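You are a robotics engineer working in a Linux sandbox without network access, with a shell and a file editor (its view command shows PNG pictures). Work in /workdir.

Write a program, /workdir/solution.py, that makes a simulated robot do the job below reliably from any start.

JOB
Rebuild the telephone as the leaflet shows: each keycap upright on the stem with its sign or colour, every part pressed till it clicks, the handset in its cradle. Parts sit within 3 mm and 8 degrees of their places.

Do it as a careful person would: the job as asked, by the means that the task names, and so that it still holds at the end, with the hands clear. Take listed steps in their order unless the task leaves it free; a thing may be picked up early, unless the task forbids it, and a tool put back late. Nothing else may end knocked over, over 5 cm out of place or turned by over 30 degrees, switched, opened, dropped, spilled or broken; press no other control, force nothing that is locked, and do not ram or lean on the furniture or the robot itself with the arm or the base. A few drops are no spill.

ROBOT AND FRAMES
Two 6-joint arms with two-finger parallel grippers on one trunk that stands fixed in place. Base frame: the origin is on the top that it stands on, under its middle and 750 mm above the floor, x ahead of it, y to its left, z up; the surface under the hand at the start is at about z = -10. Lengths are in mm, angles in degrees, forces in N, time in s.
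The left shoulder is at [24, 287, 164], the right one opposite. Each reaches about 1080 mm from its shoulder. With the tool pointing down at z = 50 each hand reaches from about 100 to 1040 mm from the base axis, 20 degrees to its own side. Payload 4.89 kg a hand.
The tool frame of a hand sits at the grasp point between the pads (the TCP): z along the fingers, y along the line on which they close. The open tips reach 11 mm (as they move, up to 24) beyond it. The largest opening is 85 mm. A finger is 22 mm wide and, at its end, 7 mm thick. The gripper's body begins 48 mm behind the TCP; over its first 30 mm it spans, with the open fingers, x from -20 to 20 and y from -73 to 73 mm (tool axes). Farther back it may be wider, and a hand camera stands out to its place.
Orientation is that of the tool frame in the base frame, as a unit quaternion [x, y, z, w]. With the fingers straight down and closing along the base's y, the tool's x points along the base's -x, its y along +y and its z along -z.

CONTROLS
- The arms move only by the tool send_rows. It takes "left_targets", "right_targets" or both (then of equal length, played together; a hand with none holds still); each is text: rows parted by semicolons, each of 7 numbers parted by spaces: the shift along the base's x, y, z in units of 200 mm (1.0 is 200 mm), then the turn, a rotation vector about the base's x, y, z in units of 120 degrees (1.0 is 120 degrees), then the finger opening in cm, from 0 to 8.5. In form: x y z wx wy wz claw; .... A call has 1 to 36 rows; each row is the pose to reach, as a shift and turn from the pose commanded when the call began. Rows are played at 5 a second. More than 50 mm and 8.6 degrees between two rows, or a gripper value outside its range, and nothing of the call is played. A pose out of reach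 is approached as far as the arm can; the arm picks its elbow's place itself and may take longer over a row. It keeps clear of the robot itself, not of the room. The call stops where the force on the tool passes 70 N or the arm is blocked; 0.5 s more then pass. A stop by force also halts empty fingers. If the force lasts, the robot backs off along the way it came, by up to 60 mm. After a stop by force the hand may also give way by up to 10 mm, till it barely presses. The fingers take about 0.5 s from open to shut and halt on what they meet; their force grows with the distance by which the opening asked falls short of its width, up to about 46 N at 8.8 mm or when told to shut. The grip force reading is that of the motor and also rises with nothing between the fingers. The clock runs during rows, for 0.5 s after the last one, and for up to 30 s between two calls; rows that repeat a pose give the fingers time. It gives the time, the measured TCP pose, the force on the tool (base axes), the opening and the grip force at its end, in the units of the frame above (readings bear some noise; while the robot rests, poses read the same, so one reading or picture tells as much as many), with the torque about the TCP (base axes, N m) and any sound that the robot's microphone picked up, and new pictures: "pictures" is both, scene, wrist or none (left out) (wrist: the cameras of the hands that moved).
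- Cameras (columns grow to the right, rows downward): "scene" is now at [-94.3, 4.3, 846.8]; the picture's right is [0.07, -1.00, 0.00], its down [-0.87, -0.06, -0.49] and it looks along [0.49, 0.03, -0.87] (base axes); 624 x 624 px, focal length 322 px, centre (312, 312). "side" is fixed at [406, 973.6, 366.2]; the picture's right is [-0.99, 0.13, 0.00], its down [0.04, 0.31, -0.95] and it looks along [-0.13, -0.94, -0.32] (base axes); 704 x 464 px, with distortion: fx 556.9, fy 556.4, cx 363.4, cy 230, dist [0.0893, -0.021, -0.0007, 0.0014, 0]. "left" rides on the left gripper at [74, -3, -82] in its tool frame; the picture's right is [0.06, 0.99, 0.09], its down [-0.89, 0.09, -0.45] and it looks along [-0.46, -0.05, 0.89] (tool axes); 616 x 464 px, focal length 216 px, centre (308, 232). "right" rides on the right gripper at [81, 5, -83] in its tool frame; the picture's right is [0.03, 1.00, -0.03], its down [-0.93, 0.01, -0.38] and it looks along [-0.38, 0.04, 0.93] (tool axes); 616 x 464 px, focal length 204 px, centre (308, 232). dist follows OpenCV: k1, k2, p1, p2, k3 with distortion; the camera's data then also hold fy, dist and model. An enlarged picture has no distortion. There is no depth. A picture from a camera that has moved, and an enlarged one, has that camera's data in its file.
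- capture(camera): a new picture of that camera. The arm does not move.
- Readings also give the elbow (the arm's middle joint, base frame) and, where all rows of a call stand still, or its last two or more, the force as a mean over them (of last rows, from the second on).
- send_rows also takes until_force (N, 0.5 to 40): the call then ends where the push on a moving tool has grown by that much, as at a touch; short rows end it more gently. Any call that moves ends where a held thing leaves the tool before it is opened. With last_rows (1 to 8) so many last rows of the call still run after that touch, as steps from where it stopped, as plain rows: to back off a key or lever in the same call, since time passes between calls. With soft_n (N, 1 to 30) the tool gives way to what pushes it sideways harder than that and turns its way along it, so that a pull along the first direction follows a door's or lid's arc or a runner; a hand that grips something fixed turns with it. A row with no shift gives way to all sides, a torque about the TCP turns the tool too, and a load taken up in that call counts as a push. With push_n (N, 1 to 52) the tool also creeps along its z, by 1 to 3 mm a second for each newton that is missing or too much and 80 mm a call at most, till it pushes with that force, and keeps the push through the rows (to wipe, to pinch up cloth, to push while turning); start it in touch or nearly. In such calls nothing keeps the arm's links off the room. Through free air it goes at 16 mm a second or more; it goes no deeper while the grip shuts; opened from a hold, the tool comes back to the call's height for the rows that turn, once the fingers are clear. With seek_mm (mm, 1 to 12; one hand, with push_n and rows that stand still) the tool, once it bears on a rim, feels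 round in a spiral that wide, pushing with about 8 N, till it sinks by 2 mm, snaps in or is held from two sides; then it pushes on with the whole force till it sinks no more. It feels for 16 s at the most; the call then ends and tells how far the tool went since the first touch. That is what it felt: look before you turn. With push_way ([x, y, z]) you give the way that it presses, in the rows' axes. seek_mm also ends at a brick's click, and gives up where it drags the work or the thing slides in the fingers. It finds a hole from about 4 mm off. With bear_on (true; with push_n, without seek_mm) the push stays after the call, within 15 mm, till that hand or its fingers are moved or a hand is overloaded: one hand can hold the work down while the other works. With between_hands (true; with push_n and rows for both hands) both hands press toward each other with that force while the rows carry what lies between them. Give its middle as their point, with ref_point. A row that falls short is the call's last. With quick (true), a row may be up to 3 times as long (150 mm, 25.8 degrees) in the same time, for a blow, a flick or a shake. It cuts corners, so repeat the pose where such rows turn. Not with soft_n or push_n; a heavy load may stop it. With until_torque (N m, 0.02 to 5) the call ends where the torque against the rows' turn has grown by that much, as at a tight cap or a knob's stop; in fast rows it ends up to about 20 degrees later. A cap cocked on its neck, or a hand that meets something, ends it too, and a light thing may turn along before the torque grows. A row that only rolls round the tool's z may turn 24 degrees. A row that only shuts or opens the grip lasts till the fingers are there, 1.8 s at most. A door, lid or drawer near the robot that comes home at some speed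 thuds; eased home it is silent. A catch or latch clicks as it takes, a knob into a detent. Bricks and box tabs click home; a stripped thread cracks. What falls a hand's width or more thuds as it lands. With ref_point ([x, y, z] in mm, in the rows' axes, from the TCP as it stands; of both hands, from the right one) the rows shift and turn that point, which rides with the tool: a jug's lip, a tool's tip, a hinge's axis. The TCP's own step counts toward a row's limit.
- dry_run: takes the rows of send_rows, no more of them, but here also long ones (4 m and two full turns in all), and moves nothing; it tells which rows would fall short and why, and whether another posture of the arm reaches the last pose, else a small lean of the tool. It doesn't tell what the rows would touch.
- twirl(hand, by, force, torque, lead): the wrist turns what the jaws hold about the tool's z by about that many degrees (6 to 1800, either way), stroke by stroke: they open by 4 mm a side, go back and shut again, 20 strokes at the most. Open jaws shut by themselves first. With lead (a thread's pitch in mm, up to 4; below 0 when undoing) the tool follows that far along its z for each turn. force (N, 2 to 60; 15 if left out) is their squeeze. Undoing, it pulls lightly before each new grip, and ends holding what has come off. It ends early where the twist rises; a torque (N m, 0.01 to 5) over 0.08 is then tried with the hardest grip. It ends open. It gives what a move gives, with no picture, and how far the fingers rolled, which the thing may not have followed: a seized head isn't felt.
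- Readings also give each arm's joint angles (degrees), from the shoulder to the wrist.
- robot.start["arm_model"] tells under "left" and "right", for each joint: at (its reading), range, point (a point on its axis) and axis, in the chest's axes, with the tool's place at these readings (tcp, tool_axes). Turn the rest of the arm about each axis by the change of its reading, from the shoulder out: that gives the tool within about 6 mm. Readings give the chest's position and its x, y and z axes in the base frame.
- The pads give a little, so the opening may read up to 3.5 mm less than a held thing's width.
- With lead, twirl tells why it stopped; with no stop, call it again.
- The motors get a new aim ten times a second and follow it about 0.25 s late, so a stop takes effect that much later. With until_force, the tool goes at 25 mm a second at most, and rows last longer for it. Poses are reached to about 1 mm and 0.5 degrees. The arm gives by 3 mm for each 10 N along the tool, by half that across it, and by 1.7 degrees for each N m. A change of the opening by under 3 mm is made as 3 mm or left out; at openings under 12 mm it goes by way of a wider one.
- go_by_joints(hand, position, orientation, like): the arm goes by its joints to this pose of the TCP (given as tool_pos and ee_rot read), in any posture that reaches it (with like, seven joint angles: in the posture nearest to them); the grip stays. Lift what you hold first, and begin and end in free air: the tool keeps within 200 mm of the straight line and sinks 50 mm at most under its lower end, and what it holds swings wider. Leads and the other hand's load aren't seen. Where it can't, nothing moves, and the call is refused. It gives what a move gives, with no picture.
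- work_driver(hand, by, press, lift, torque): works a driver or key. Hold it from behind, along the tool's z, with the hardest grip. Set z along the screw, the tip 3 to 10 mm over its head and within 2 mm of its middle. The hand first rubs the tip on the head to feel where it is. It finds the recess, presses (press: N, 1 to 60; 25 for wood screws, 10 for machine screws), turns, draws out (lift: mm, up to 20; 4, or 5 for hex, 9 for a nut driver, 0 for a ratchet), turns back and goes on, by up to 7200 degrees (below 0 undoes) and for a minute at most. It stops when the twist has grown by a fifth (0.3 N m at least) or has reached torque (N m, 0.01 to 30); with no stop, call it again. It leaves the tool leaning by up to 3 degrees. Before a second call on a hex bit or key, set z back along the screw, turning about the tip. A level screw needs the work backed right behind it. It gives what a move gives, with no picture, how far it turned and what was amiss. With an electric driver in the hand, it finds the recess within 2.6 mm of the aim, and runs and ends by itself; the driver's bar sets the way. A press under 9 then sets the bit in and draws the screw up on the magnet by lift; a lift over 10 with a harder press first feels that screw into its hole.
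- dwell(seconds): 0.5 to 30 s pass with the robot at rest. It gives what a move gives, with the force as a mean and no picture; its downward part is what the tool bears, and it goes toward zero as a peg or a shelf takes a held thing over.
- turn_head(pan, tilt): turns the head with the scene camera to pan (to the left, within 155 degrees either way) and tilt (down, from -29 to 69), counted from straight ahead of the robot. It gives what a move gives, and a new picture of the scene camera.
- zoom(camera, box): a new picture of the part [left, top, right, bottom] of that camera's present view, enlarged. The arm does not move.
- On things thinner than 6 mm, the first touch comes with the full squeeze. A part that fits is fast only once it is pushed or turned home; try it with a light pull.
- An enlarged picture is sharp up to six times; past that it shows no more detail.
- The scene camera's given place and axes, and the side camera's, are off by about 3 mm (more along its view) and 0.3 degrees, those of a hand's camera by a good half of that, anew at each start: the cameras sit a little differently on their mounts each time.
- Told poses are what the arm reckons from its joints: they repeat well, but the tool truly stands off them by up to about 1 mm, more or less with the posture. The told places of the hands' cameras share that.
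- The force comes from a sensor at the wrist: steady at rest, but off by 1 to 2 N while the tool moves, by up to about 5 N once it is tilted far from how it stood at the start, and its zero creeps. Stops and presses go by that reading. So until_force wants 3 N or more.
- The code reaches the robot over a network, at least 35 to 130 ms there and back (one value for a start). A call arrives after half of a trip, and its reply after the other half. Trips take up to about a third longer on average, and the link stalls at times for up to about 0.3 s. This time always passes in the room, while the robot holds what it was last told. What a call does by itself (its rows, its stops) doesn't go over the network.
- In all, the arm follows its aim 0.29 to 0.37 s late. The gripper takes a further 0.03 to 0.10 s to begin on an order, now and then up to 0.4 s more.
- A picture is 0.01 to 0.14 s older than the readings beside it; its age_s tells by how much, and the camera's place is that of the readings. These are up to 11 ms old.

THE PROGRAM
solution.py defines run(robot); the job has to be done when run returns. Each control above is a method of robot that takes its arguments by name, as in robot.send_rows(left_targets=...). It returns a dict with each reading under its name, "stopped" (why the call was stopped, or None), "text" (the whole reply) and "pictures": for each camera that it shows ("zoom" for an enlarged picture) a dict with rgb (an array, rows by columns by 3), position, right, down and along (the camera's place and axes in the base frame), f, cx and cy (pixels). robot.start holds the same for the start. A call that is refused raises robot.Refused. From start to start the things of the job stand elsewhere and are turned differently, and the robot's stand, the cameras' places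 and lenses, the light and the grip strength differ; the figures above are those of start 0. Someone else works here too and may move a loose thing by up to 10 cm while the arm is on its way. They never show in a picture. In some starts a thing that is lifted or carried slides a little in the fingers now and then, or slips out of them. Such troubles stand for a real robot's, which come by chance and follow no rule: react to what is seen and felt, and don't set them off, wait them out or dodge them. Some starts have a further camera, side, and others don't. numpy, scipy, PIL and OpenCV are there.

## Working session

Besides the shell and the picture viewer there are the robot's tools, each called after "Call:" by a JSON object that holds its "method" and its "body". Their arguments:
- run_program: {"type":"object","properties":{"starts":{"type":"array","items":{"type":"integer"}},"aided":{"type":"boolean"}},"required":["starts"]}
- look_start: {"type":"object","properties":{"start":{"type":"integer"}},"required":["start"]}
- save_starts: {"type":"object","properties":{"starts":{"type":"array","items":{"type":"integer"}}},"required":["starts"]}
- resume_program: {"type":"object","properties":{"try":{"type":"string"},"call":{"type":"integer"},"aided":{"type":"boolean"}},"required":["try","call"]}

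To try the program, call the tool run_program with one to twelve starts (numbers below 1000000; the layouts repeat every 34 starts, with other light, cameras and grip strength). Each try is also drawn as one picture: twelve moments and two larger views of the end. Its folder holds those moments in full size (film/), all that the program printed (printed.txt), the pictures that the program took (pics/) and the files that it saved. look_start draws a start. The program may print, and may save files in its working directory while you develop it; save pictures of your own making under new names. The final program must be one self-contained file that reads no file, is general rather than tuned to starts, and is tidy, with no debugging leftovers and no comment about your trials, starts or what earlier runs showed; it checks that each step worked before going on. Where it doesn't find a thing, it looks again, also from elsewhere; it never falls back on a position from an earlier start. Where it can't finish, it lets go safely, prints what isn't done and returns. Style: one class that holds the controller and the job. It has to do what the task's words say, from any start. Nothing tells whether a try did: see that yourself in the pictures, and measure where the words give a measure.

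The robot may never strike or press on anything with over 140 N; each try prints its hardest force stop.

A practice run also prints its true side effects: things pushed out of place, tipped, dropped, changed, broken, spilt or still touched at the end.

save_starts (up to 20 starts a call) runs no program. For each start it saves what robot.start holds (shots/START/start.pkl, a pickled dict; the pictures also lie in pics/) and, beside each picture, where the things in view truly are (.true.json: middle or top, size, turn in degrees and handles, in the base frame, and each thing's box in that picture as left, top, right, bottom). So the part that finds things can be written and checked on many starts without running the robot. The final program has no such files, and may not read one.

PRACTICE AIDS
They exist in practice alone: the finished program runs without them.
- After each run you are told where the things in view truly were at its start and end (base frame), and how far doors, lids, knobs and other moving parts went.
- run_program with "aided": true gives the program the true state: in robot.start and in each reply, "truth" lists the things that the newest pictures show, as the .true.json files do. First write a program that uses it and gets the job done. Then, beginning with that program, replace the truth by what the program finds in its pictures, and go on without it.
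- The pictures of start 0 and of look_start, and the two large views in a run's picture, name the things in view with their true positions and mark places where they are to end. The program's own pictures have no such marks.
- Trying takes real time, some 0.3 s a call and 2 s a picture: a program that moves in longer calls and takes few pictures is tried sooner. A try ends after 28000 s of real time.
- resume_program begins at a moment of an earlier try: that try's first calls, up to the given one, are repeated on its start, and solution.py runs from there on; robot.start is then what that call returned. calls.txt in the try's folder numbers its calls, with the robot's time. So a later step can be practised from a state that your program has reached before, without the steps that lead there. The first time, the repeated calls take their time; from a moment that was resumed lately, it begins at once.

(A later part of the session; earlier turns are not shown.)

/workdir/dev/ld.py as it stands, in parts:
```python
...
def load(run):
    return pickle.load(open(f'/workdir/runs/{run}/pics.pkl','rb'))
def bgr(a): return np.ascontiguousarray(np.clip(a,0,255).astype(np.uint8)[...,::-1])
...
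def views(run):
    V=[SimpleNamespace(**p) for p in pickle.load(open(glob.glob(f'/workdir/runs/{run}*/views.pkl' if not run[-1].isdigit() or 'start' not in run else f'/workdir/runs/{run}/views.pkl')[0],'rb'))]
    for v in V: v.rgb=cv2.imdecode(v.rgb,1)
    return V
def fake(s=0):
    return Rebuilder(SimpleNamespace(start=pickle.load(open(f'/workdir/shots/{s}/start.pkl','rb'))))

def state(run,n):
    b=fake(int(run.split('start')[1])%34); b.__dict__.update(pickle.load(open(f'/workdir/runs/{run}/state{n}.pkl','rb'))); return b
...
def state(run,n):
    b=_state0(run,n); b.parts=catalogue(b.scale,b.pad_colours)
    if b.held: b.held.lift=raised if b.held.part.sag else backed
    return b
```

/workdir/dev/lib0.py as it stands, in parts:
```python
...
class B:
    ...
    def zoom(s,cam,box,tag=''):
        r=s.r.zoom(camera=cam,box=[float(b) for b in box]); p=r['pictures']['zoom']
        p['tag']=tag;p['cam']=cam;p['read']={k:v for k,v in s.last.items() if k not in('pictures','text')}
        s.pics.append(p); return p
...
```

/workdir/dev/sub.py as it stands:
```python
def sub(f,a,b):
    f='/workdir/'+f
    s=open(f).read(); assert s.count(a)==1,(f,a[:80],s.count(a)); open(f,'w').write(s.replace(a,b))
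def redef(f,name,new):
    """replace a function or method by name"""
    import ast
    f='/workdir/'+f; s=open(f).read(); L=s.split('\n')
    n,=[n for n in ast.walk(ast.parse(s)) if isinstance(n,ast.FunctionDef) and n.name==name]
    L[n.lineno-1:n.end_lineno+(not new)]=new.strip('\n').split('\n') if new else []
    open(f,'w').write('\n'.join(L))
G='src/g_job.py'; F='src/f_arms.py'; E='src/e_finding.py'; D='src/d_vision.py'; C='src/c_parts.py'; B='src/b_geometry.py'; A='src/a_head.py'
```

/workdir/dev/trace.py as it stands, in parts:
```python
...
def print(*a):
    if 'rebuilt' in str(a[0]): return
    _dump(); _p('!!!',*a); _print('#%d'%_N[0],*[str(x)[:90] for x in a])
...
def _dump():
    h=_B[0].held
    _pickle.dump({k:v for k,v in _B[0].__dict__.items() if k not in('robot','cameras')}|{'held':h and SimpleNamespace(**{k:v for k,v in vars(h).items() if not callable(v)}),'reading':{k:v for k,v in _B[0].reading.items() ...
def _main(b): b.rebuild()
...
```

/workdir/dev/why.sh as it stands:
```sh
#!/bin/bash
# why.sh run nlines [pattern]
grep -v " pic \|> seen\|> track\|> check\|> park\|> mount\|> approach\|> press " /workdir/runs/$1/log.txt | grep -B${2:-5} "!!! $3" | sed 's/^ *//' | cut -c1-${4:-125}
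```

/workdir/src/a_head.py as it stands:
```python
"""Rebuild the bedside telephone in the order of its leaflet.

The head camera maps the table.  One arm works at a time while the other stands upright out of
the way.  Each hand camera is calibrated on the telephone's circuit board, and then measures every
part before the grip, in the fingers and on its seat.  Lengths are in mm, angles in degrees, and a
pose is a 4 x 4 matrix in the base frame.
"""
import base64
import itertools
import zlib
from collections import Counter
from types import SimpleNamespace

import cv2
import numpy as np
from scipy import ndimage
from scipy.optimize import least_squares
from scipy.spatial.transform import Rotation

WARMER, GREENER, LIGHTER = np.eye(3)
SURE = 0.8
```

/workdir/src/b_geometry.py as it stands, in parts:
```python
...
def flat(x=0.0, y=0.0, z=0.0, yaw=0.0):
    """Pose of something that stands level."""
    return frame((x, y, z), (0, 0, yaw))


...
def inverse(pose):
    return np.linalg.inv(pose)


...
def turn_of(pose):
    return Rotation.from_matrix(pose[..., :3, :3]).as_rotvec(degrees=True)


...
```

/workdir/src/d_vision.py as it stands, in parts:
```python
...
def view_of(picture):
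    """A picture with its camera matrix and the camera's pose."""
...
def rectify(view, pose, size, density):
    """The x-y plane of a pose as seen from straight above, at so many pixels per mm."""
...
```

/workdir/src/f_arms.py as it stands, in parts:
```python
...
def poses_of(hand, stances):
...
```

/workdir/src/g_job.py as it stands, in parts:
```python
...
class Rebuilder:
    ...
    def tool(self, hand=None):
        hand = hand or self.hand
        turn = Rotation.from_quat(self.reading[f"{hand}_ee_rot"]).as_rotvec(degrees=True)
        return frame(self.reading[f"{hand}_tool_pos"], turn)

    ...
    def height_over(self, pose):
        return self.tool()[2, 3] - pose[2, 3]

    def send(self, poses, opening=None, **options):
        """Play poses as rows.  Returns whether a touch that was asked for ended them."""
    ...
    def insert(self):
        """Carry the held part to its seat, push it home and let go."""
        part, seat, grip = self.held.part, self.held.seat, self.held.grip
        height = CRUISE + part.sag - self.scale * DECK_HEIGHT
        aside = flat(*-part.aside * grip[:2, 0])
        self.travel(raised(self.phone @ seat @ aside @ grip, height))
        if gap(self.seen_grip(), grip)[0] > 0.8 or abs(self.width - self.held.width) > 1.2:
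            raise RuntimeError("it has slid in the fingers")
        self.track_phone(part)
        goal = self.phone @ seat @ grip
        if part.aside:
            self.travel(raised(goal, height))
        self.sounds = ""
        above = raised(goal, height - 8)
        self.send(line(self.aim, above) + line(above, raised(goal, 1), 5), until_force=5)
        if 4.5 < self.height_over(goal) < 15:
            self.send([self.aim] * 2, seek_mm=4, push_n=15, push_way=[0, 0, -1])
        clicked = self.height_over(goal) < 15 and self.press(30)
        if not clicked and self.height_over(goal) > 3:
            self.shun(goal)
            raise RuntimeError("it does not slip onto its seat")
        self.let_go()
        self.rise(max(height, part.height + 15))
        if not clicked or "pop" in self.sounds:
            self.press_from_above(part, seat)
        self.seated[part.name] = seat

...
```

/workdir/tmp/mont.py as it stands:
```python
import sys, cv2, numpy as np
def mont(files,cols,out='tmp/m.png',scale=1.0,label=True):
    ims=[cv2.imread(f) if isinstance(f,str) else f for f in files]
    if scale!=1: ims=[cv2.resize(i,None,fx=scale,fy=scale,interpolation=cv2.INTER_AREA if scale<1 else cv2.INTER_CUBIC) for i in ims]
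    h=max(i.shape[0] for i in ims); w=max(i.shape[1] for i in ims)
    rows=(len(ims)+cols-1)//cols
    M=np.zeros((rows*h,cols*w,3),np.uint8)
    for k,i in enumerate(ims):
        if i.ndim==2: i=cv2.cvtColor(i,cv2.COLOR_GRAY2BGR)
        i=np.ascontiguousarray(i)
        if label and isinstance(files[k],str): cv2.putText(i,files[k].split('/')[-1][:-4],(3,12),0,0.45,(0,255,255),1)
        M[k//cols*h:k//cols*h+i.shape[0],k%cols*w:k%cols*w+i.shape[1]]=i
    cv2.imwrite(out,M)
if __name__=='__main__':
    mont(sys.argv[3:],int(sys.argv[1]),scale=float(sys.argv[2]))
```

View /workdir/tmp/m.png

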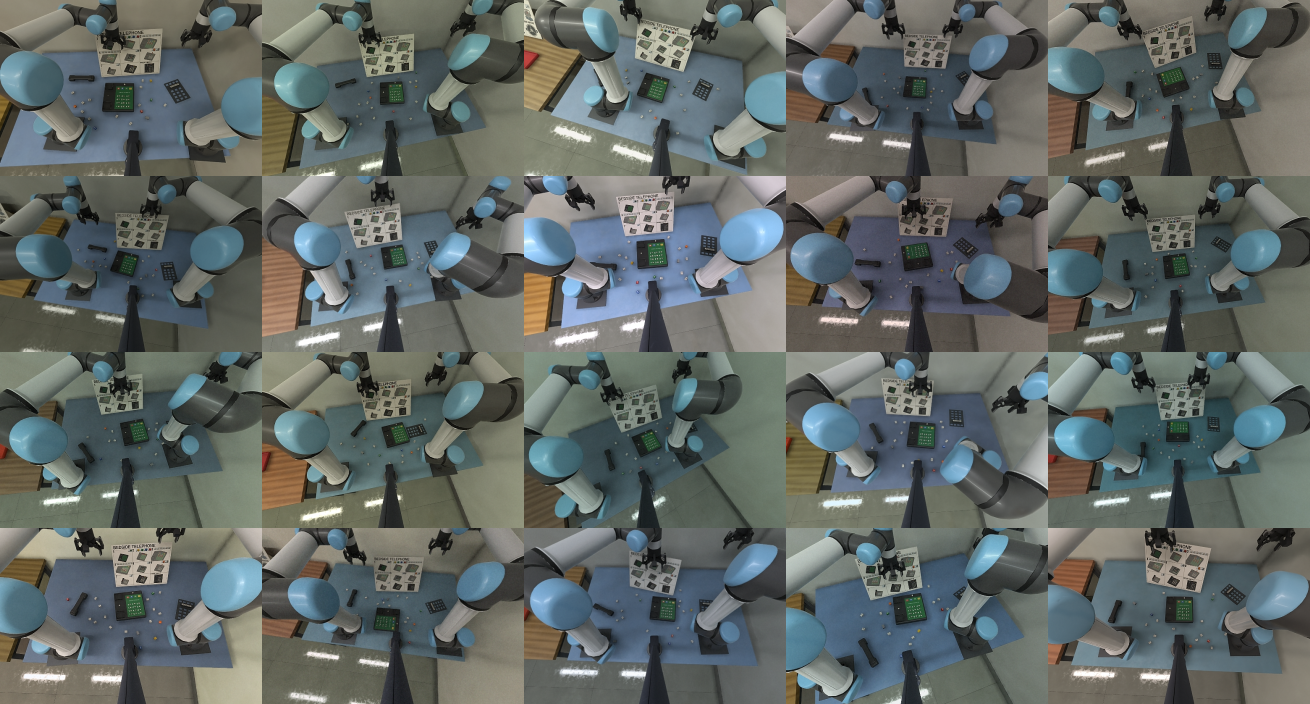

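```bash
cd /workdir && sed -i "s/return Rebuilder(SimpleNamespace(start=/return Rebuilder(SimpleNamespace(Refused=ValueError,start=/" dev/ld.py && sed -i "s/not in('robot','cameras')/not in('robot','cameras','mishaps')/" dev/trace.py && cat >> dev/ld.py <<'E'
import __main__
class Refused(Exception): pass
__main__.Refused=Refused
E
python - <<'E'
exec(open('/workdir/dev/ld.py').read())
for r,n in (('020_start3',326),('020_start6',58),('020_start7',609),('020_start7',682)):
    b=state(r,n); h,st=b.bad_stances[-1]; g=poses_of(h,st)[0]; print(r,st,(b.tool()-g)[:3,3],turn_of(b.tool()@inverse(g)))
ims=[]
for r,ns in (('020_start3',(344,349,363)),('020_start6',(336,346,351,371)),('020_start7',(615,))):
    ims+=[bgr(v.rgb*1.5) for v in views(r) if v.n in ns]
mont(ims,4,scale=0.55)
E
```

```text
020_start3 [[ 46.5  674.85  88.42  -0.     0.   -10.19]] [-5.24 -2.55 -7.32] [-0.29 -0.22 -0.2 ]
020_start6 [[-73.3  556.85  89.86  -0.     0.    22.46]] [-0.88  4.07 -7.56] [ 0.1  -0.05  0.79]
020_start7 [[ -2.04 289.24  86.68  -0.     0.    43.52]] [ -4.52 -12.24  -4.48] [ 0.44 -0.2  -2.33]
020_start7 [[ 48.32 519.6  113.29  -0.    -0.   -52.19]] [ 5.49  4.21 -6.39] [ 0.46  0.1  -3.36]
```

View /workdir/tmp/m.png

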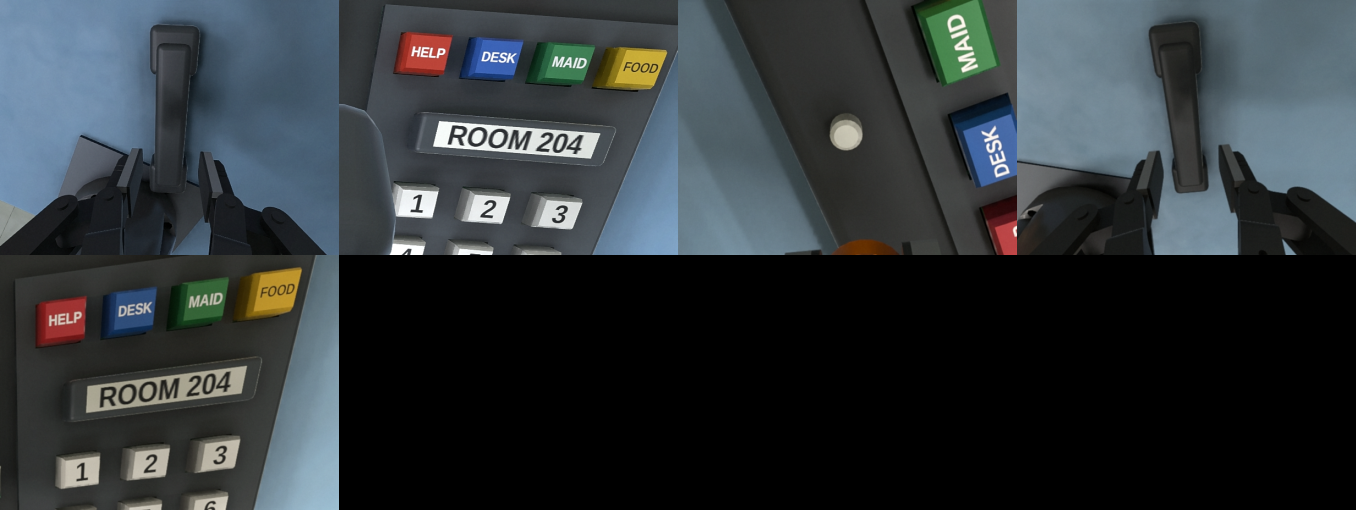

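```bash
cd /workdir && for r in 3 4 5 6 7 8; do grep -v " pic \|> seen\|> park\|> approach\|> press 30\|> pick\|< pick\|> insert" runs/020_start$r/log.txt | grep -B4 -A2 "since the first" | sed 's/^ *//; s/stopped in row.*hand): //; s/the force on the tool changed.*/TOUCH/; s/, or is held.*measured one//; s/.the .* tool went since the first touch.//' | cut -c1-130; echo; done
```

```text
> track_phone knob
fit_outline (316.6 -23.9 27.1|-95.4) d(0.1 1.2 0.0|0.0) 1.00
#319 t=441.5 r n=3 [404.0, -32.0, 88.2] F [-0.1, 0.0, 0.4] w 17.3   
#320 t=443.6 r n=6 [404.5, -32.2, 60.3] F [0.2, 0.2, -0.3] w 17.3  TOUCH
#321 t=461.1 r n=2 [398.9, -33.3, 56.5] F [-3.6, 5.8, 7.7] w 17.3   {: [-5.4, -1.1, 0.1]}
#322 t=462.9 r n=5 [398.6, -33.4, 55.5] F [-12.2, -0.7, 41.7] w 17.3 snap  
#323 t=463.8 r n=1 [398.6, -33.4, 55.5] F [-6.6, 3.0, 18.7] w 17.3   

< seen_grip (-0.1 0.1 28.4|180.0) d0.6
> track_phone FOOD
fit_outline (333.9 16.4 27.9|14.1) d(-1.0 0.3 0.0|-0.5) 0.86
#106 t=123.8 l n=6 [361.6, 86.5, 62.3] F [0.3, 0.3, 1.4] w 14.3  TOUCH
#107 t=127.3 l n=2 [360.5, 88.6, 56.1] F [0.8, -0.2, 0.4] w 14.3 snap it sank and bears again'}
#108 t=128.1 l n=1 [360.5, 88.6, 56.1] F [0.3, 0.2, 0.4] w 14.3   
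#109 t=129.3 l n=2 [360.4, 88.3, 54.9] F [0.3, 0.0, 0.2] w 17.5   
--
< seen_grip (0.4 0.4 28.3|90.0) d0.2
> track_phone HELP
fit_outline (333.8 17.3 27.9|14.3) d(0.1 0.8 0.0|0.2) 0.66
#120 t=145.7 l n=6 [276.2, 66.3, 61.2] F [0.2, 0.5, -0.3] w 18.5  TOUCH
#121 t=152.0 l n=2 [273.6, 65.0, 57.6] F [-0.2, 0.1, 1.4] w 18.5  it sank and bears again'}
#122 t=153.4 l n=4 [273.4, 64.8, 57.2] F [-6.4, 5.6, 28.2] w 18.5   
#123 t=154.3 l n=1 [273.6, 64.9, 57.4] F [-0.4, 1.1, 3.6] w 18.5   
--
< seen_grip (0.5 0.3 28.0|90.0) d0.0
> track_phone 4
fit_outline (334.4 16.0 27.9|14.3) d(0.0 -0.3 0.0|0.0) 0.86
#168 t=213.6 l n=6 [308.8, -17.7, 60.8] F [-0.2, 0.3, 0.3] w 18.5  TOUCH
#169 t=220.2 l n=2 [306.5, -18.7, 57.5] F [0.4, 0.6, 1.1] w 18.5  it sank and bears again'}
#170 t=221.6 l n=4 [306.7, -18.4, 55.8] F [-4.0, 5.8, 24.3] w 18.9 snap  
#171 t=222.4 l n=1 [306.7, -18.4, 55.8] F [-0.1, 1.2, 3.2] w 18.9   
--
< seen_grip (0.0 -0.2 28.2|-90.0) d0.2
> track_phone 6
fit_outline (333.9 14.1 27.9|14.1) d(0.6 -1.3 0.0|-0.0) 0.70
#214 t=283.2 r n=6 [371.9, -3.3, 61.4] F [-0.7, 0.2, -0.4] w 18.9  TOUCH
#215 t=289.7 r n=2 [369.7, -4.9, 57.3] F [-0.1, 0.5, 0.8] w 18.9  it sank and bears again'}
#216 t=291.1 r n=4 [369.7, -4.6, 55.9] F [-5.7, -4.3, 24.1] w 18.9 snap  
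#217 t=291.9 r n=1 [369.7, -4.6, 55.9] F [-0.4, -0.7, 3.0] w 18.9   
--
< seen_grip (-0.1 0.4 28.3|-91.0) d0.5
> track_phone 0
fit_outline (331.7 12.3 27.9|13.7) d(0.7 -0.1 0.0|-0.3) 0.61
#272 t=355.5 r n=6 [350.5, -65.0, 61.2] F [-0.5, 0.7, -0.5] w 18.9  TOUCH
#273 t=360.9 r n=2 [349.6, -64.0, 56.3] F [-1.0, -0.4, 0.4] w 18.9 snap it sank and bears again'}
#274 t=361.7 r n=1 [349.7, -64.0, 56.3] F [-1.0, -0.5, 0.2] w 18.9   
#275 t=362.9 r n=2 [349.4, -64.0, 55.3] F [-1.2, -0.1, 0.7] w 22.4   
--
< seen_grip (-0.8 0.1 28.9|89.5) d0.5
> track_phone 7
fit_outline (330.9 12.7 27.9|13.7) d(-0.7 0.6 0.0|-0.0) 0.86
#287 t=380.0 r n=6 [311.8, -45.7, 62.3] F [-1.5, 0.3, 0.4] w 18.9  TOUCH
#288 t=387.8 r n=2 [310.7, -48.1, 58.2] F [-1.3, 0.3, 0.4] w 18.9  it sank and bears again'}
#289 t=389.3 r n=4 [310.7, -47.7, 57.0] F [-6.5, -4.1, 24.9] w 18.9 snap  
#290 t=390.1 r n=1 [310.7, -47.7, 57.0] F [-1.6, -0.4, 3.0] w 18.9   
--
< seen_grip (0.1 -0.1 28.4|90.0) d0.4
> track_phone #
fit_outline (331.5 9.7 27.9|13.6) d(-0.1 -3.1 0.0|-0.1) 0.92
#317 t=431.1 r n=6 [381.8, -59.9, 62.5] F [-1.0, -0.1, -0.1] w 18.9  TOUCH
#318 t=434.4 r n=2 [381.6, -58.6, 57.6] F [-2.2, -0.1, 1.8] w 18.9  it sank and bears again'}
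#319 t=435.9 r n=4 [381.4, -58.2, 56.5] F [-8.0, -3.0, 24.8] w 18.9 snap  
#320 t=436.7 r n=1 [381.4, -58.2, 56.4] F [-2.3, 0.6, 3.1] w 18.9   
--
> track_phone knob
fit_outline (329.4 12.9 27.9|13.6) d(-0.5 3.0 0.0|-0.0) 1.00
#361 t=505.8 l n=3 [307.5, 105.8, 87.4] F [0.5, -0.1, 0.1] w 18.5   
#362 t=507.9 l n=6 [307.2, 105.3, 61.8] F [0.0, 0.0, 0.2] w 18.5  TOUCH
#363 t=514.4 l n=2 [304.0, 103.2, 58.5] F [0.3, 0.4, 2.2] w 18.5  it sank and bears again'}
#364 t=515.8 l n=4 [304.2, 103.6, 57.0] F [-1.9, 7.0, 27.3] w 18.5 snap  
#365 t=516.6 l n=1 [304.3, 103.6, 57.0] F [0.9, 0.9, 4.3] w 18.5   

< seen_grip (-0.2 0.2 27.8|-0.5) d0.4
> track_phone HELP
fit_outline (275.9 47.1 26.5|-102.6) d(-0.2 0.3 0.0|0.0) 0.83
#66 t=86.5 r n=6 [340.0, 72.9, 59.0] F [0.0, 0.1, -0.6] w 13.3  TOUCH
#67 t=94.8 r n=2 [340.7, 74.0, 55.8] F [-0.1, 0.7, 1.2] w 13.3  it sank and bears again'}
#68 t=96.4 r n=4 [340.4, 74.3, 54.5] F [-5.9, -5.4, 22.8] w 13.3 snap  
#69 t=97.4 r n=1 [340.4, 74.3, 54.6] F [-1.3, -0.1, 2.8] w 13.3   
--
< seen_grip (-7.7 -0.3 28.3|0.6) d0.7
> track_phone MAID
fit_outline (277.3 48.0 26.5|-102.6) d(-1.1 1.2 0.0|-0.0) 0.60
#82 t=124.7 l n=6 [332.2, 29.2, 60.4] F [0.6, -0.8, 1.1] w 13.3  TOUCH
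#83 t=128.1 l n=2 [330.4, 29.9, 54.9] F [0.7, -1.1, 1.5] w 13.3 snap it sank and bears again'}
#84 t=129.1 l n=1 [330.4, 29.9, 54.9] F [-0.1, -0.8, 0.7] w 13.3   
#85 t=130.5 l n=2 [330.6, 29.9, 54.0] F [0.4, -0.5, 0.5] w 17.7   
--
> track_phone hook cap
fit_outline (277.1 48.5 26.5|-102.8) d(-0.3 -0.4 0.0|0.0) 1.00
#332 t=525.7 l n=3 [301.8, 149.0, 88.3] F [0.6, 0.2, 0.0] w 15.1   
#333 t=528.0 l n=6 [301.5, 149.3, 59.3] F [0.2, -0.1, -0.7] w 15.1  TOUCH
#334 t=535.2 l n=2 [301.8, 147.9, 55.6] F [0.1, 0.0, 1.6] w 15.1  it sank and bears again'}
#335 t=536.8 l n=4 [301.3, 147.9, 54.6] F [-7.4, 5.1, 28.3] w 15.1 snap  
#336 t=537.8 l n=1 [301.2, 148.0, 54.5] F [-0.2, 0.6, 3.7] w 15.1   
--
> track_phone knob
fit_outline (278.2 47.4 26.5|-102.8) d(0.8 1.3 0.0|0.0) 0.96
#347 t=564.1 r n=3 [363.3, 28.5, 88.6] F [0.1, 0.4, -0.6] w 17.2   
#348 t=566.4 r n=6 [363.5, 28.7, 59.4] F [0.1, 0.5, 0.0] w 17.2  TOUCH
#349 t=573.8 r n=2 [362.6, 24.9, 55.6] F [-0.2, 0.5, 0.7] w 16.9  it sank and bears again'}
#350 t=575.4 r n=4 [363.0, 25.3, 55.3] F [-5.3, -4.5, 25.1] w 16.9   
#351 t=576.4 r n=1 [362.6, 25.1, 54.5] F [-7.0, -2.6, 28.2] w 16.9 snap  

< seen_grip (-0.5 -0.4 28.3|180.0) d0.4
> track_phone HELP
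fit_outline (340.8 -82.0 27.9|-84.5) d(-0.5 -1.3 0.0|0.1) 0.71
#52 t=63.7 l n=7 [392.5, -37.6, 61.7] F [-0.3, 0.4, -0.5] w 13.3  TOUCH
#53 t=81.6 l n=2 [389.8, -33.1, 57.4] F [-8.0, 1.3, 8.1] w 12.7   {: [-3.7, 4.4, 0.0]}
#54 t=83.2 l n=5 [389.9, -33.2, 56.0] F [-15.1, 9.3, 40.7] w 12.7 snap  
#55 t=84.1 l n=1 [389.9, -33.2, 56.0] F [-10.9, 5.2, 20.6] w 12.7   
--
> track_phone knob
fit_outline (337.5 -77.8 27.9|-84.0) d(-0.7 1.9 0.0|-0.0) 0.93
#337 t=502.1 r n=3 [422.7, -68.3, 89.8] F [-0.2, 1.1, 0.0] w 16.9   
#338 t=504.5 r n=7 [423.2, -68.2, 60.5] F [0.6, 0.5, 0.5] w 16.9  TOUCH
#339 t=513.0 r n=2 [421.6, -65.3, 57.0] F [-0.4, 0.4, 1.7] w 16.9  it sank and bears again'}
#340 t=514.4 r n=4 [421.8, -65.1, 56.7] F [-6.5, -3.3, 25.8] w 16.9   
#341 t=515.3 r n=1 [421.3, -64.9, 56.0] F [-8.1, -4.6, 29.8] w 16.9 snap  
--
> track_phone handset
fit_outline (335.5 -75.0 27.9|-82.7) d(-2.9 -1.7 0.0|1.3) 1.00
#352 t=531.9 r n=4 [324.8, 25.9, 141.5] F [-0.1, 0.7, -1.0] w 29.6   
#353 t=535.8 r n=15 [324.3, 26.1, 73.9] F [0.1, 0.7, -1.1] w 29.6  TOUCH
#354 t=553.1 r n=2 [322.5, 25.0, 72.0] F [-6.5, 1.7, 7.0] w 29.6   {: [-2.0, -1.3, -1.4]}
#355 t=554.7 r n=5 [322.6, 25.0, 71.9] F [-10.9, -3.9, 35.8] w 29.6   
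#356 t=555.6 r n=1 [322.6, 25.1, 71.8] F [-11.8, -5.1, 43.3] w 29.6   

< seen_grip (0.3 0.3 29.6|180.0) d0.3
> track_phone HELP
fit_outline (309.1 -53.6 28.6|-90.2) d(0.4 -0.2 0.0|-0.1) 0.67
#82 t=116.5 l n=6 [373.9, -9.0, 63.9] F [2.3, 2.0, -0.4] w 14.8  TOUCH
#83 t=125.0 l n=2 [371.7, -6.6, 60.3] F [1.0, 0.2, 2.1] w 14.8  it sank and bears again'}
#84 t=126.6 l n=4 [372.1, -6.7, 59.2] F [-4.6, 4.8, 24.2] w 14.8 snap  
#85 t=127.7 l n=1 [372.1, -6.7, 59.2] F [0.1, 1.1, 3.3] w 14.8   
--
< seen_grip (-0.2 0.3 28.4|89.5) d0.5
> track_phone 5
fit_outline (307.2 -52.9 28.6|-89.9) d(0.5 -0.2 0.0|-0.0) 0.89
#139 t=201.9 l n=6 [280.2, -52.5, 61.5] F [1.4, 0.6, 0.0] w 19.2  TOUCH
#140 t=208.8 l n=2 [277.3, -52.8, 58.0] F [1.4, 0.5, 1.6] w 19.2  it sank and bears again'}
#141 t=210.4 l n=4 [277.2, -52.7, 56.6] F [-3.4, 6.9, 24.0] w 19.2 snap  
#142 t=211.4 l n=1 [277.2, -52.6, 56.6] F [0.6, 1.0, 3.3] w 19.2   
--
< seen_grip (0.2 -0.2 28.2|-89.0) d0.2
> track_phone 1
fit_outline (304.8 -53.4 28.6|-90.5) d(0.5 -2.4 0.0|-0.6) 0.75
#154 t=229.2 l n=6 [305.2, -18.4, 61.7] F [0.5, 1.1, 0.0] w 19.2  TOUCH
#155 t=236.4 l n=2 [302.0, -18.9, 57.0] F [2.2, 2.2, -1.8] w 19.2 snap it sank and bears again'}
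#156 t=237.4 l n=1 [302.0, -18.9, 57.0] F [2.1, 3.1, -3.0] w 19.2   
#157 t=239.0 l n=2 [302.0, -19.3, 57.2] F [0.5, 0.7, 0.1] w 23.3   
--
< seen_grip (0.2 0.3 28.6|90.5) d0.6
> track_phone *
fit_outline (301.5 -54.1 28.6|-90.3) d(-0.1 -0.3 0.0|0.1) 0.93
#196 t=299.1 l n=6 [219.9, -19.1, 62.2] F [2.6, 1.3, -0.3] w 19.2  TOUCH
#197 t=306.9 l n=2 [217.0, -17.1, 58.9] F [0.6, 0.5, 1.6] w 19.2  it sank and bears again'}
#198 t=308.5 l n=4 [217.1, -17.0, 57.5] F [-3.1, 4.2, 24.9] w 19.2 snap  
#199 t=309.6 l n=1 [217.1, -17.0, 57.5] F [0.1, 0.7, 3.2] w 19.2   
--
< seen_grip (0.9 -0.2 28.9|-90.0) d0.7
> track_phone #
fit_outline (298.2 -53.4 28.6|-90.9) d(0.2 -0.7 0.0|-0.1) 0.57
#225 t=349.3 l n=6 [216.2, -86.7, 62.6] F [0.5, 0.4, 0.5] w 19.2  TOUCH
#226 t=351.8 l n=2 [217.1, -85.7, 57.2] F [1.1, 0.7, 2.0] w 19.2 snap it sank and bears again'}
#227 t=352.9 l n=1 [217.1, -85.7, 57.2] F [0.9, 0.5, 0.7] w 19.2   
#228 t=354.5 l n=2 [216.6, -85.8, 56.5] F [0.5, 0.5, 0.7] w 23.3   
--
< seen_grip (0.1 0.0 28.4|90.5) d0.4
> track_phone 7
fit_outline (297.3 -53.3 28.6|-90.9) d(-0.2 -0.9 0.0|-0.0) 0.89
#240 t=375.1 l n=6 [244.3, -17.8, 61.9] F [1.8, 1.3, -0.9] w 19.2  TOUCH
#241 t=384.0 l n=2 [242.6, -13.6, 58.9] F [-0.1, 0.3, 1.0] w 19.2  it sank and bears again'}
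#242 t=385.6 l n=4 [242.3, -13.7, 57.6] F [-4.6, 5.2, 25.2] w 19.2 snap  
#243 t=386.6 l n=1 [242.3, -13.6, 57.6] F [0.1, 0.5, 3.5] w 19.2   
--
> track_phone face plate
fit_outline (294.9 -50.1 28.6|-91.3) d(-0.4 -0.2 0.0|0.2) 0.69
#602 t=726.3 r n=4 [327.7, -51.0, 120.0] F [0.3, 0.9, -0.9] w 17.0   
#603 t=729.7 r n=12 [326.9, -51.1, 68.8] F [-0.3, 0.8, -0.7] w 17.0  TOUCH
#604 t=742.3 r n=2 [326.0, -61.4, 68.1] F [7.8, 5.0, 7.0] w 17.0   {: [-1.2, -10.5, -0.1]}
#605 t=743.9 r n=4 [326.2, -61.3, 66.7] F [1.9, -0.4, 31.4] w 17.0 snap  
#606 t=744.9 r n=1 [326.2, -61.3, 66.7] F [9.5, 3.3, 10.2] w 17.0   
--
> track_phone knob
fit_outline (295.7 -58.1 28.3|-94.0) d(0.0 1.9 0.0|0.0) 0.90
#648 t=806.6 r n=3 [394.3, -64.8, 86.9] F [-0.2, 0.8, -0.1] w 19.2   
#649 t=808.8 r n=6 [394.0, -65.1, 63.0] F [-0.6, -0.4, 0.2] w 19.2  TOUCH
#650 t=811.9 r n=2 [393.4, -65.4, 57.7] F [-0.3, -0.3, 2.2] w 19.2 snap it sank and bears again'}
#651 t=813.0 r n=1 [393.4, -65.4, 57.7] F [-0.1, -0.6, 0.9] w 19.2   
#652 t=814.4 r n=2 [393.4, -65.4, 56.4] F [-0.5, -0.3, 0.0] w 22.9   
--
> track_phone handset
fit_outline (295.4 -59.3 28.3|-93.9) d(0.8 1.1 0.0|0.1) 1.00
#674 t=849.4 r n=4 [305.5, 56.9, 140.3] F [0.2, 0.2, -1.0] w 34.4   
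#675 t=853.2 r n=14 [305.6, 57.4, 76.9] F [-0.4, 0.6, -1.4] w 34.4  TOUCH
#676 t=870.9 r n=2 [308.7, 62.7, 73.1] F [-7.4, 3.3, 5.3] w 34.4   {: [3.4, 5.0, -1.0]}
#677 t=872.7 r n=5 [308.8, 62.4, 73.0] F [-14.0, -5.5, 41.2] w 34.4   
#678 t=873.8 r n=1 [308.8, 62.5, 72.9] F [-15.0, -6.0, 45.1] w 34.4   

< seen_grip (-0.4 0.3 28.8|-180.0) d0.3
> track_phone FOOD
fit_outline (382.8 -11.9 27.5|7.5) d(0.5 -0.7 0.0|-0.1) 0.88
#52 t=65.2 l n=6 [419.0, 57.7, 61.1] F [-0.7, 1.0, 0.8] w 14.7  TOUCH
#53 t=71.3 l n=2 [419.1, 60.1, 57.7] F [0.6, -0.8, 2.1] w 14.7  it sank and bears again'}
#54 t=72.8 l n=4 [418.9, 59.9, 56.2] F [-5.0, 2.4, 23.7] w 14.7 snap  
#55 t=73.7 l n=1 [418.9, 59.9, 56.2] F [0.4, -0.5, 3.1] w 14.7   
--
< seen_grip (-0.4 -0.1 28.2|-0.0) d0.2
> track_phone DESK
fit_outline (382.8 -10.3 27.5|8.0) d(0.2 1.6 0.0|0.4) 0.88
#67 t=91.1 l n=6 [359.3, 50.9, 60.2] F [-0.6, 0.3, -0.1] w 14.7  TOUCH
#68 t=96.7 l n=2 [359.1, 53.7, 57.2] F [-0.2, -0.2, 1.8] w 14.7  it sank and bears again'}
#69 t=98.3 l n=4 [358.6, 53.3, 55.7] F [-6.4, 4.1, 25.1] w 14.7 snap  
#70 t=99.2 l n=1 [358.6, 53.4, 55.7] F [0.2, 0.6, 3.7] w 14.7   
--
< seen_grip (-0.1 0.5 28.4|180.0) d0.6
> track_phone HELP
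fit_outline (383.5 -8.6 27.5|8.2) d(1.0 1.7 0.0|0.3) 0.72
#83 t=119.5 l n=6 [329.4, 48.2, 61.6] F [-0.1, 1.1, 1.5] w 14.7  TOUCH
#84 t=122.1 l n=2 [329.4, 49.2, 56.2] F [0.8, -0.5, 0.4] w 14.7 snap it sank and bears again'}
#85 t=123.0 l n=1 [329.3, 49.2, 56.2] F [0.3, -0.4, 0.1] w 14.7   
#86 t=124.3 l n=2 [329.3, 49.1, 54.9] F [0.4, -0.1, -0.5] w 18.7   
--
< seen_grip (-0.9 0.1 28.9|-90.0) d0.3
> track_phone 1
fit_outline (382.7 -7.5 27.5|8.4) d(0.6 0.2 0.0|0.0) 0.79
#154 t=222.4 r n=6 [349.2, -13.1, 61.2] F [-0.6, -0.3, 1.3] w 19.1  TOUCH
#155 t=229.6 r n=2 [347.5, -13.6, 57.5] F [0.6, 1.3, 2.2] w 19.1  it sank and bears again'}
#156 t=231.2 r n=4 [348.0, -13.5, 56.1] F [-2.1, -4.2, 25.2] w 19.1 snap  
#157 t=232.1 r n=1 [348.0, -13.5, 56.1] F [-0.2, 0.1, 4.1] w 19.1   
--
< seen_grip (-0.2 -0.0 29.0|-90.5) d0.3
> track_phone *
fit_outline (381.9 -8.1 27.5|8.2) d(0.2 1.2 0.0|-0.1) 0.57
#242 t=352.1 l n=6 [359.5, -93.8, 61.3] F [0.1, 0.0, 0.5] w 19.1  TOUCH
#243 t=359.7 l n=2 [356.6, -92.6, 57.6] F [0.5, -0.7, 2.2] w 19.1  it sank and bears again'}
#244 t=361.2 l n=4 [356.9, -92.7, 56.3] F [-3.6, 5.3, 23.5] w 19.1 snap  
#245 t=362.2 l n=1 [356.9, -92.7, 56.3] F [-0.2, -0.2, 3.7] w 19.1   
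--
< seen_grip (-4.3 -0.2 28.6|-90.0) d0.5
> track_phone #
fit_outline (380.0 -8.1 27.5|7.7) d(-1.8 0.3 0.0|-0.5) 0.48
#257 t=382.5 l n=6 [424.7, -80.9, 60.8] F [0.8, 0.5, -0.5] w 19.1  TOUCH
#258 t=391.3 l n=2 [418.9, -77.3, 57.3] F [0.5, -0.9, 0.8] w 19.1  it sank and bears again'}
#259 t=392.8 l n=4 [418.9, -77.4, 55.9] F [-4.6, 2.1, 20.6] w 19.1 snap  
#260 t=393.8 l n=1 [418.9, -77.5, 55.9] F [0.3, -0.9, 1.8] w 19.1   
--
> track_phone hook cap
fit_outline (375.7 -5.5 27.5|7.6) d(0.5 -0.9 0.0|-0.0) 0.98
#338 t=512.5 r n=3 [267.4, -17.9, 86.2] F [-0.3, 0.8, 0.7] w 27.5   
#339 t=514.6 r n=6 [266.9, -17.9, 60.8] F [-0.6, 1.6, -0.3] w 27.5  TOUCH
#340 t=521.5 r n=2 [266.9, -21.8, 57.7] F [0.7, 1.2, 2.1] w 27.5  it sank and bears again'}
#341 t=523.0 r n=4 [267.3, -21.6, 56.2] F [-6.4, -2.7, 31.5] w 27.5 snap  
#342 t=524.0 r n=1 [267.1, -21.7, 56.3] F [1.5, 0.4, 3.4] w 27.5   
```

```bash
cd /workdir && python - <<'E'
exec(open('dev/sub.py').read())
sub(G,'''        if 4.5 < self.height_over(goal) < 15:
            self.send([self.aim] * 2, seek_mm=4, push_n=15, push_way=[0, 0, -1])
''','')
E
for r in 017_start0 018_start1 020_start3 020_start5 020_start6 020_start7 020_start8; do echo $r; tac runs/$r/log.txt | sed -n '1,/< approach/p' | tac | grep "held\|fit_out\| n=" | sed -n '3,16p' | sed 's/^ *//; s/stopped in row.*//; s/#[0-9]* t=[0-9.]* . n=[0-9]* \[[^,]*,[^,]*, //; s/\] F \[[^,]*,[^,]*,/ F/; s/\] w.*//; s/fit_outline//; s/< pick//' | tr '\n' '|' | cut -c1-330; echo; done; ls runs/020_start4/pics | head -30 | tr '\n' ' '
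```

```text
017_start0
134.7 F -1.0| held (0.3 -0.0 40.8|-90.0)|134.8 F -0.1| (312.6 77.6 21.7|-87.9) d(0.3 0.2 0.0|-0.3) 1.00|134.8 F -0.7|63.4 F 0.3|62.4 F 24.4|62.3 F 34.0|62.5 F 0.8|62.4 F 0.7|133.6 F 0.7|705.0 F 0.9|

018_start1
137.3 F -1.6| held (0.3 -0.0 40.1|-90.0)|137.7 F -1.1| (319.1 -74.7 23.3|-93.1) d(-0.2 0.1 0.0|-0.1) 1.00|137.4 F -1.2|64.4 F -0.6|63.3 F 26.7|63.4 F 0.5|62.3 F 0.8|137.2 F -0.4|705.3 F -0.7|

020_start3
140.3 F -0.2| held (-0.2 0.0 40.2|-90.0)|140.3 F -0.7|140.2 F -0.3| (305.5 -7.3 26.4|-102.6) d(1.7 1.2 0.0|0.0) 1.00|139.9 F -0.4|67.8 F 0.1|67.1 F 20.5|67.0 F 27.0|66.9 F 1.9|66.2 F 0.5|140.4 F 0.8|107.2 F 1.2|82.9 F 1.6|

020_start5
139.8 F -2.0| held (-0.1 0.0 40.1|90.0)|139.8 F -1.5| (277.2 46.1 26.5|-103.5) d(1.5 -0.7 0.0|-0.7) 0.86|140.5 F -1.6|67.5 F -1.3|66.6 F 21.4|66.5 F 26.9|66.6 F 0.4|65.5 F 0.3|139.7 F -1.1|107.3 F -0.1|82.0 F 0.7|106.2 F -0.6|

020_start6
141.9 F -1.8| held (0.2 -0.0 40.1|90.0)|141.7 F -1.7| (327.4 -75.7 27.7|-85.5) d(-0.3 0.4 0.0|0.3) 1.00|142.1 F -1.3|69.0 F -1.5|68.0 F 18.7|67.9 F 27.3|67.8 F 0.6|67.7 F 0.3|142.3 F -0.1|108.5 F -0.2|82.9 F 0.5|107.7 F -0.8|

020_start7
139.9 F -2.6| held (-0.1 0.0 42.5|90.0)|140.0 F -1.0| (295.4 -59.3 28.3|-93.9) d(0.8 1.1 0.0|0.1) 1.00|140.3 F -1.0|76.9 F -1.4|73.1 F 5.3|73.0 F 41.2|72.9 F 45.1|72.9 F 17.4|72.9 F 0.0|135.8 F 0.6|106.9 F -0.5|112.3 F 0.0|

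020_start8
139.4 F -1.4| held (0.5 -0.0 42.3|90.0)|139.2 F -1.2| (375.8 -7.2 27.0|8.6) d(0.1 0.5 0.0|0.2) 1.00|139.1 F -0.6|70.1 F -0.6|69.8 F 24.1|69.6 F 29.7|69.5 F 1.2|69.5 F 1.1|138.9 F 0.1|112.1 F 0.9|87.0 F 2.2|111.5 F 0.4|

000_left.json 000_left.png 000_right.json 000_right.png 000_scene.json 000_scene.png 000_side.json 000_side.png 007_scene.json 007_scene.png 008_zoom.json 008_zoom.png 009_zoom.json 009_zoom.png 010_zoom.json 010_zoom.png 011_zoom.json 011_zoom.png 012_zoom.json 012_zoom.png 013_zoom.json 013_zoom.png 014_zoom.json 014_zoom.png 015_zoom.json 015_zoom.png 016_zoom.json 016_zoom.png 017_zoom.json 017_zoom.png 
```

```bash
cd /workdir && dev/why.sh 020_start3 9 "handset: the fingers" ; dev/why.sh 020_start4 7 "FOOD"; dev/why.sh 020_start8 4 "face"; cat >> dev/ld.py <<'E'
import json
def pans(run):
    """all head panoramas of a run, from its pics folder"""
    out=[];cur=[]
    for f in sorted(glob.glob(f'/workdir/runs/{run}/pics/*zoom.json'),key=lambda f:int(f.split('/')[-1].split('_')[0])):
        j=json.load(open(f))
        if j['position'][2]>800 and abs(j['position'][1])<30: cur.append((f,j))
        if len(cur)==18: out.append(cur); cur=[]
    def make(cur):
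        ims=[cv2.imread(f[:-4]+'png')[...,::-1] for f,_ in cur]
        return view_of(dict(cur[0][1],rgb=np.vstack([np.hstack(ims[6*k:6*k+6]) for k in range(3)])))
    return [lambda c=c: make(c) for c in out]
E
python - <<'E'
exec(open('/workdir/dev/ld.py').read())
ims=[]
for r,k in (('020_start4',-1),('020_start7',1),('020_start8',-1)):
    P=pans(r); v=P[k](); print(len(P))
    ims.append(np.ascontiguousarray(np.rot90(bgr(1.6*rectify(v,flat(300,0,-5),(450,1300),1)))))
mont(ims,1,scale=1)
E
```

```text
< survey phone (304.0 -8.0 26.3|-102.5) s 0.954 missing [] {'handset': '(379.7 179.3 -3.5|90.1)'}
route via 1
#389 t=559.5 r n=23 [379.7, 178.7, 100.4] F [0.7, -0.1, 0.9] w 39.5   
fit_outline (380.7 180.1 -3.5|90.4) d(0.8 -1.0 0.0|0.3) 0.74
< approach right w 30.5 lean -0 cost 0.9 direct True
> pick
#391 t=561.6 r n=6 [381.0, 180.3, 36.5] F [0.5, 0.3, 0.9] w 39.5   
#392 t=562.9 r n=2 [381.0, 180.3, 36.5] F [0.5, 0.4, 0.9] w 0.0   
#393 t=564.2 r n=2 [381.0, 180.3, 36.4] F [0.8, 0.2, 0.7] w 40.1   
!!! handset: the fingers did not close on it squarely
#43 t=53.1 r n=10 [50.6, -116.9, 86.8] F [-0.1, 0.4, 0.3] w 23.1   
read_key FOOD (53.8 -116.5 -5.2|-32.0) 0.982
< approach right w 14.5 lean -0 cost 2.6 direct True
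> pick
#45 t=55.1 r n=6 [54.1, -116.4, 23.5] F [-0.5, 0.2, 0.8] w 23.1   
#46 t=56.3 r n=2 [54.1, -116.4, 23.4] F [-0.6, 0.3, 0.6] w 0.0   
#47 t=57.5 r n=2 [54.1, -116.4, 23.4] F [-0.5, 0.3, 0.8] w 24.1   
!!! FOOD: the fingers did not close on it squarely
#280 t=434.0 l n=6 [-73.7, 175.8, 704.1] F [0.9, -1.4, -0.5] w 20.0   
#281 t=439.6 r n=24 [387.2, -468.5, 88.7] F [-0.5, 0.0, 1.1] w 26.0   
fit_outline (386.8 -457.7 -6.6|129.6) d(8.6 -6.7 0.0|0.6) 0.50
fit_outline (386.8 -457.7 -6.6|129.6) d(0.0 0.0 0.0|-0.0) 0.00
!!! face plate: it is not where it was
6
7
3
```

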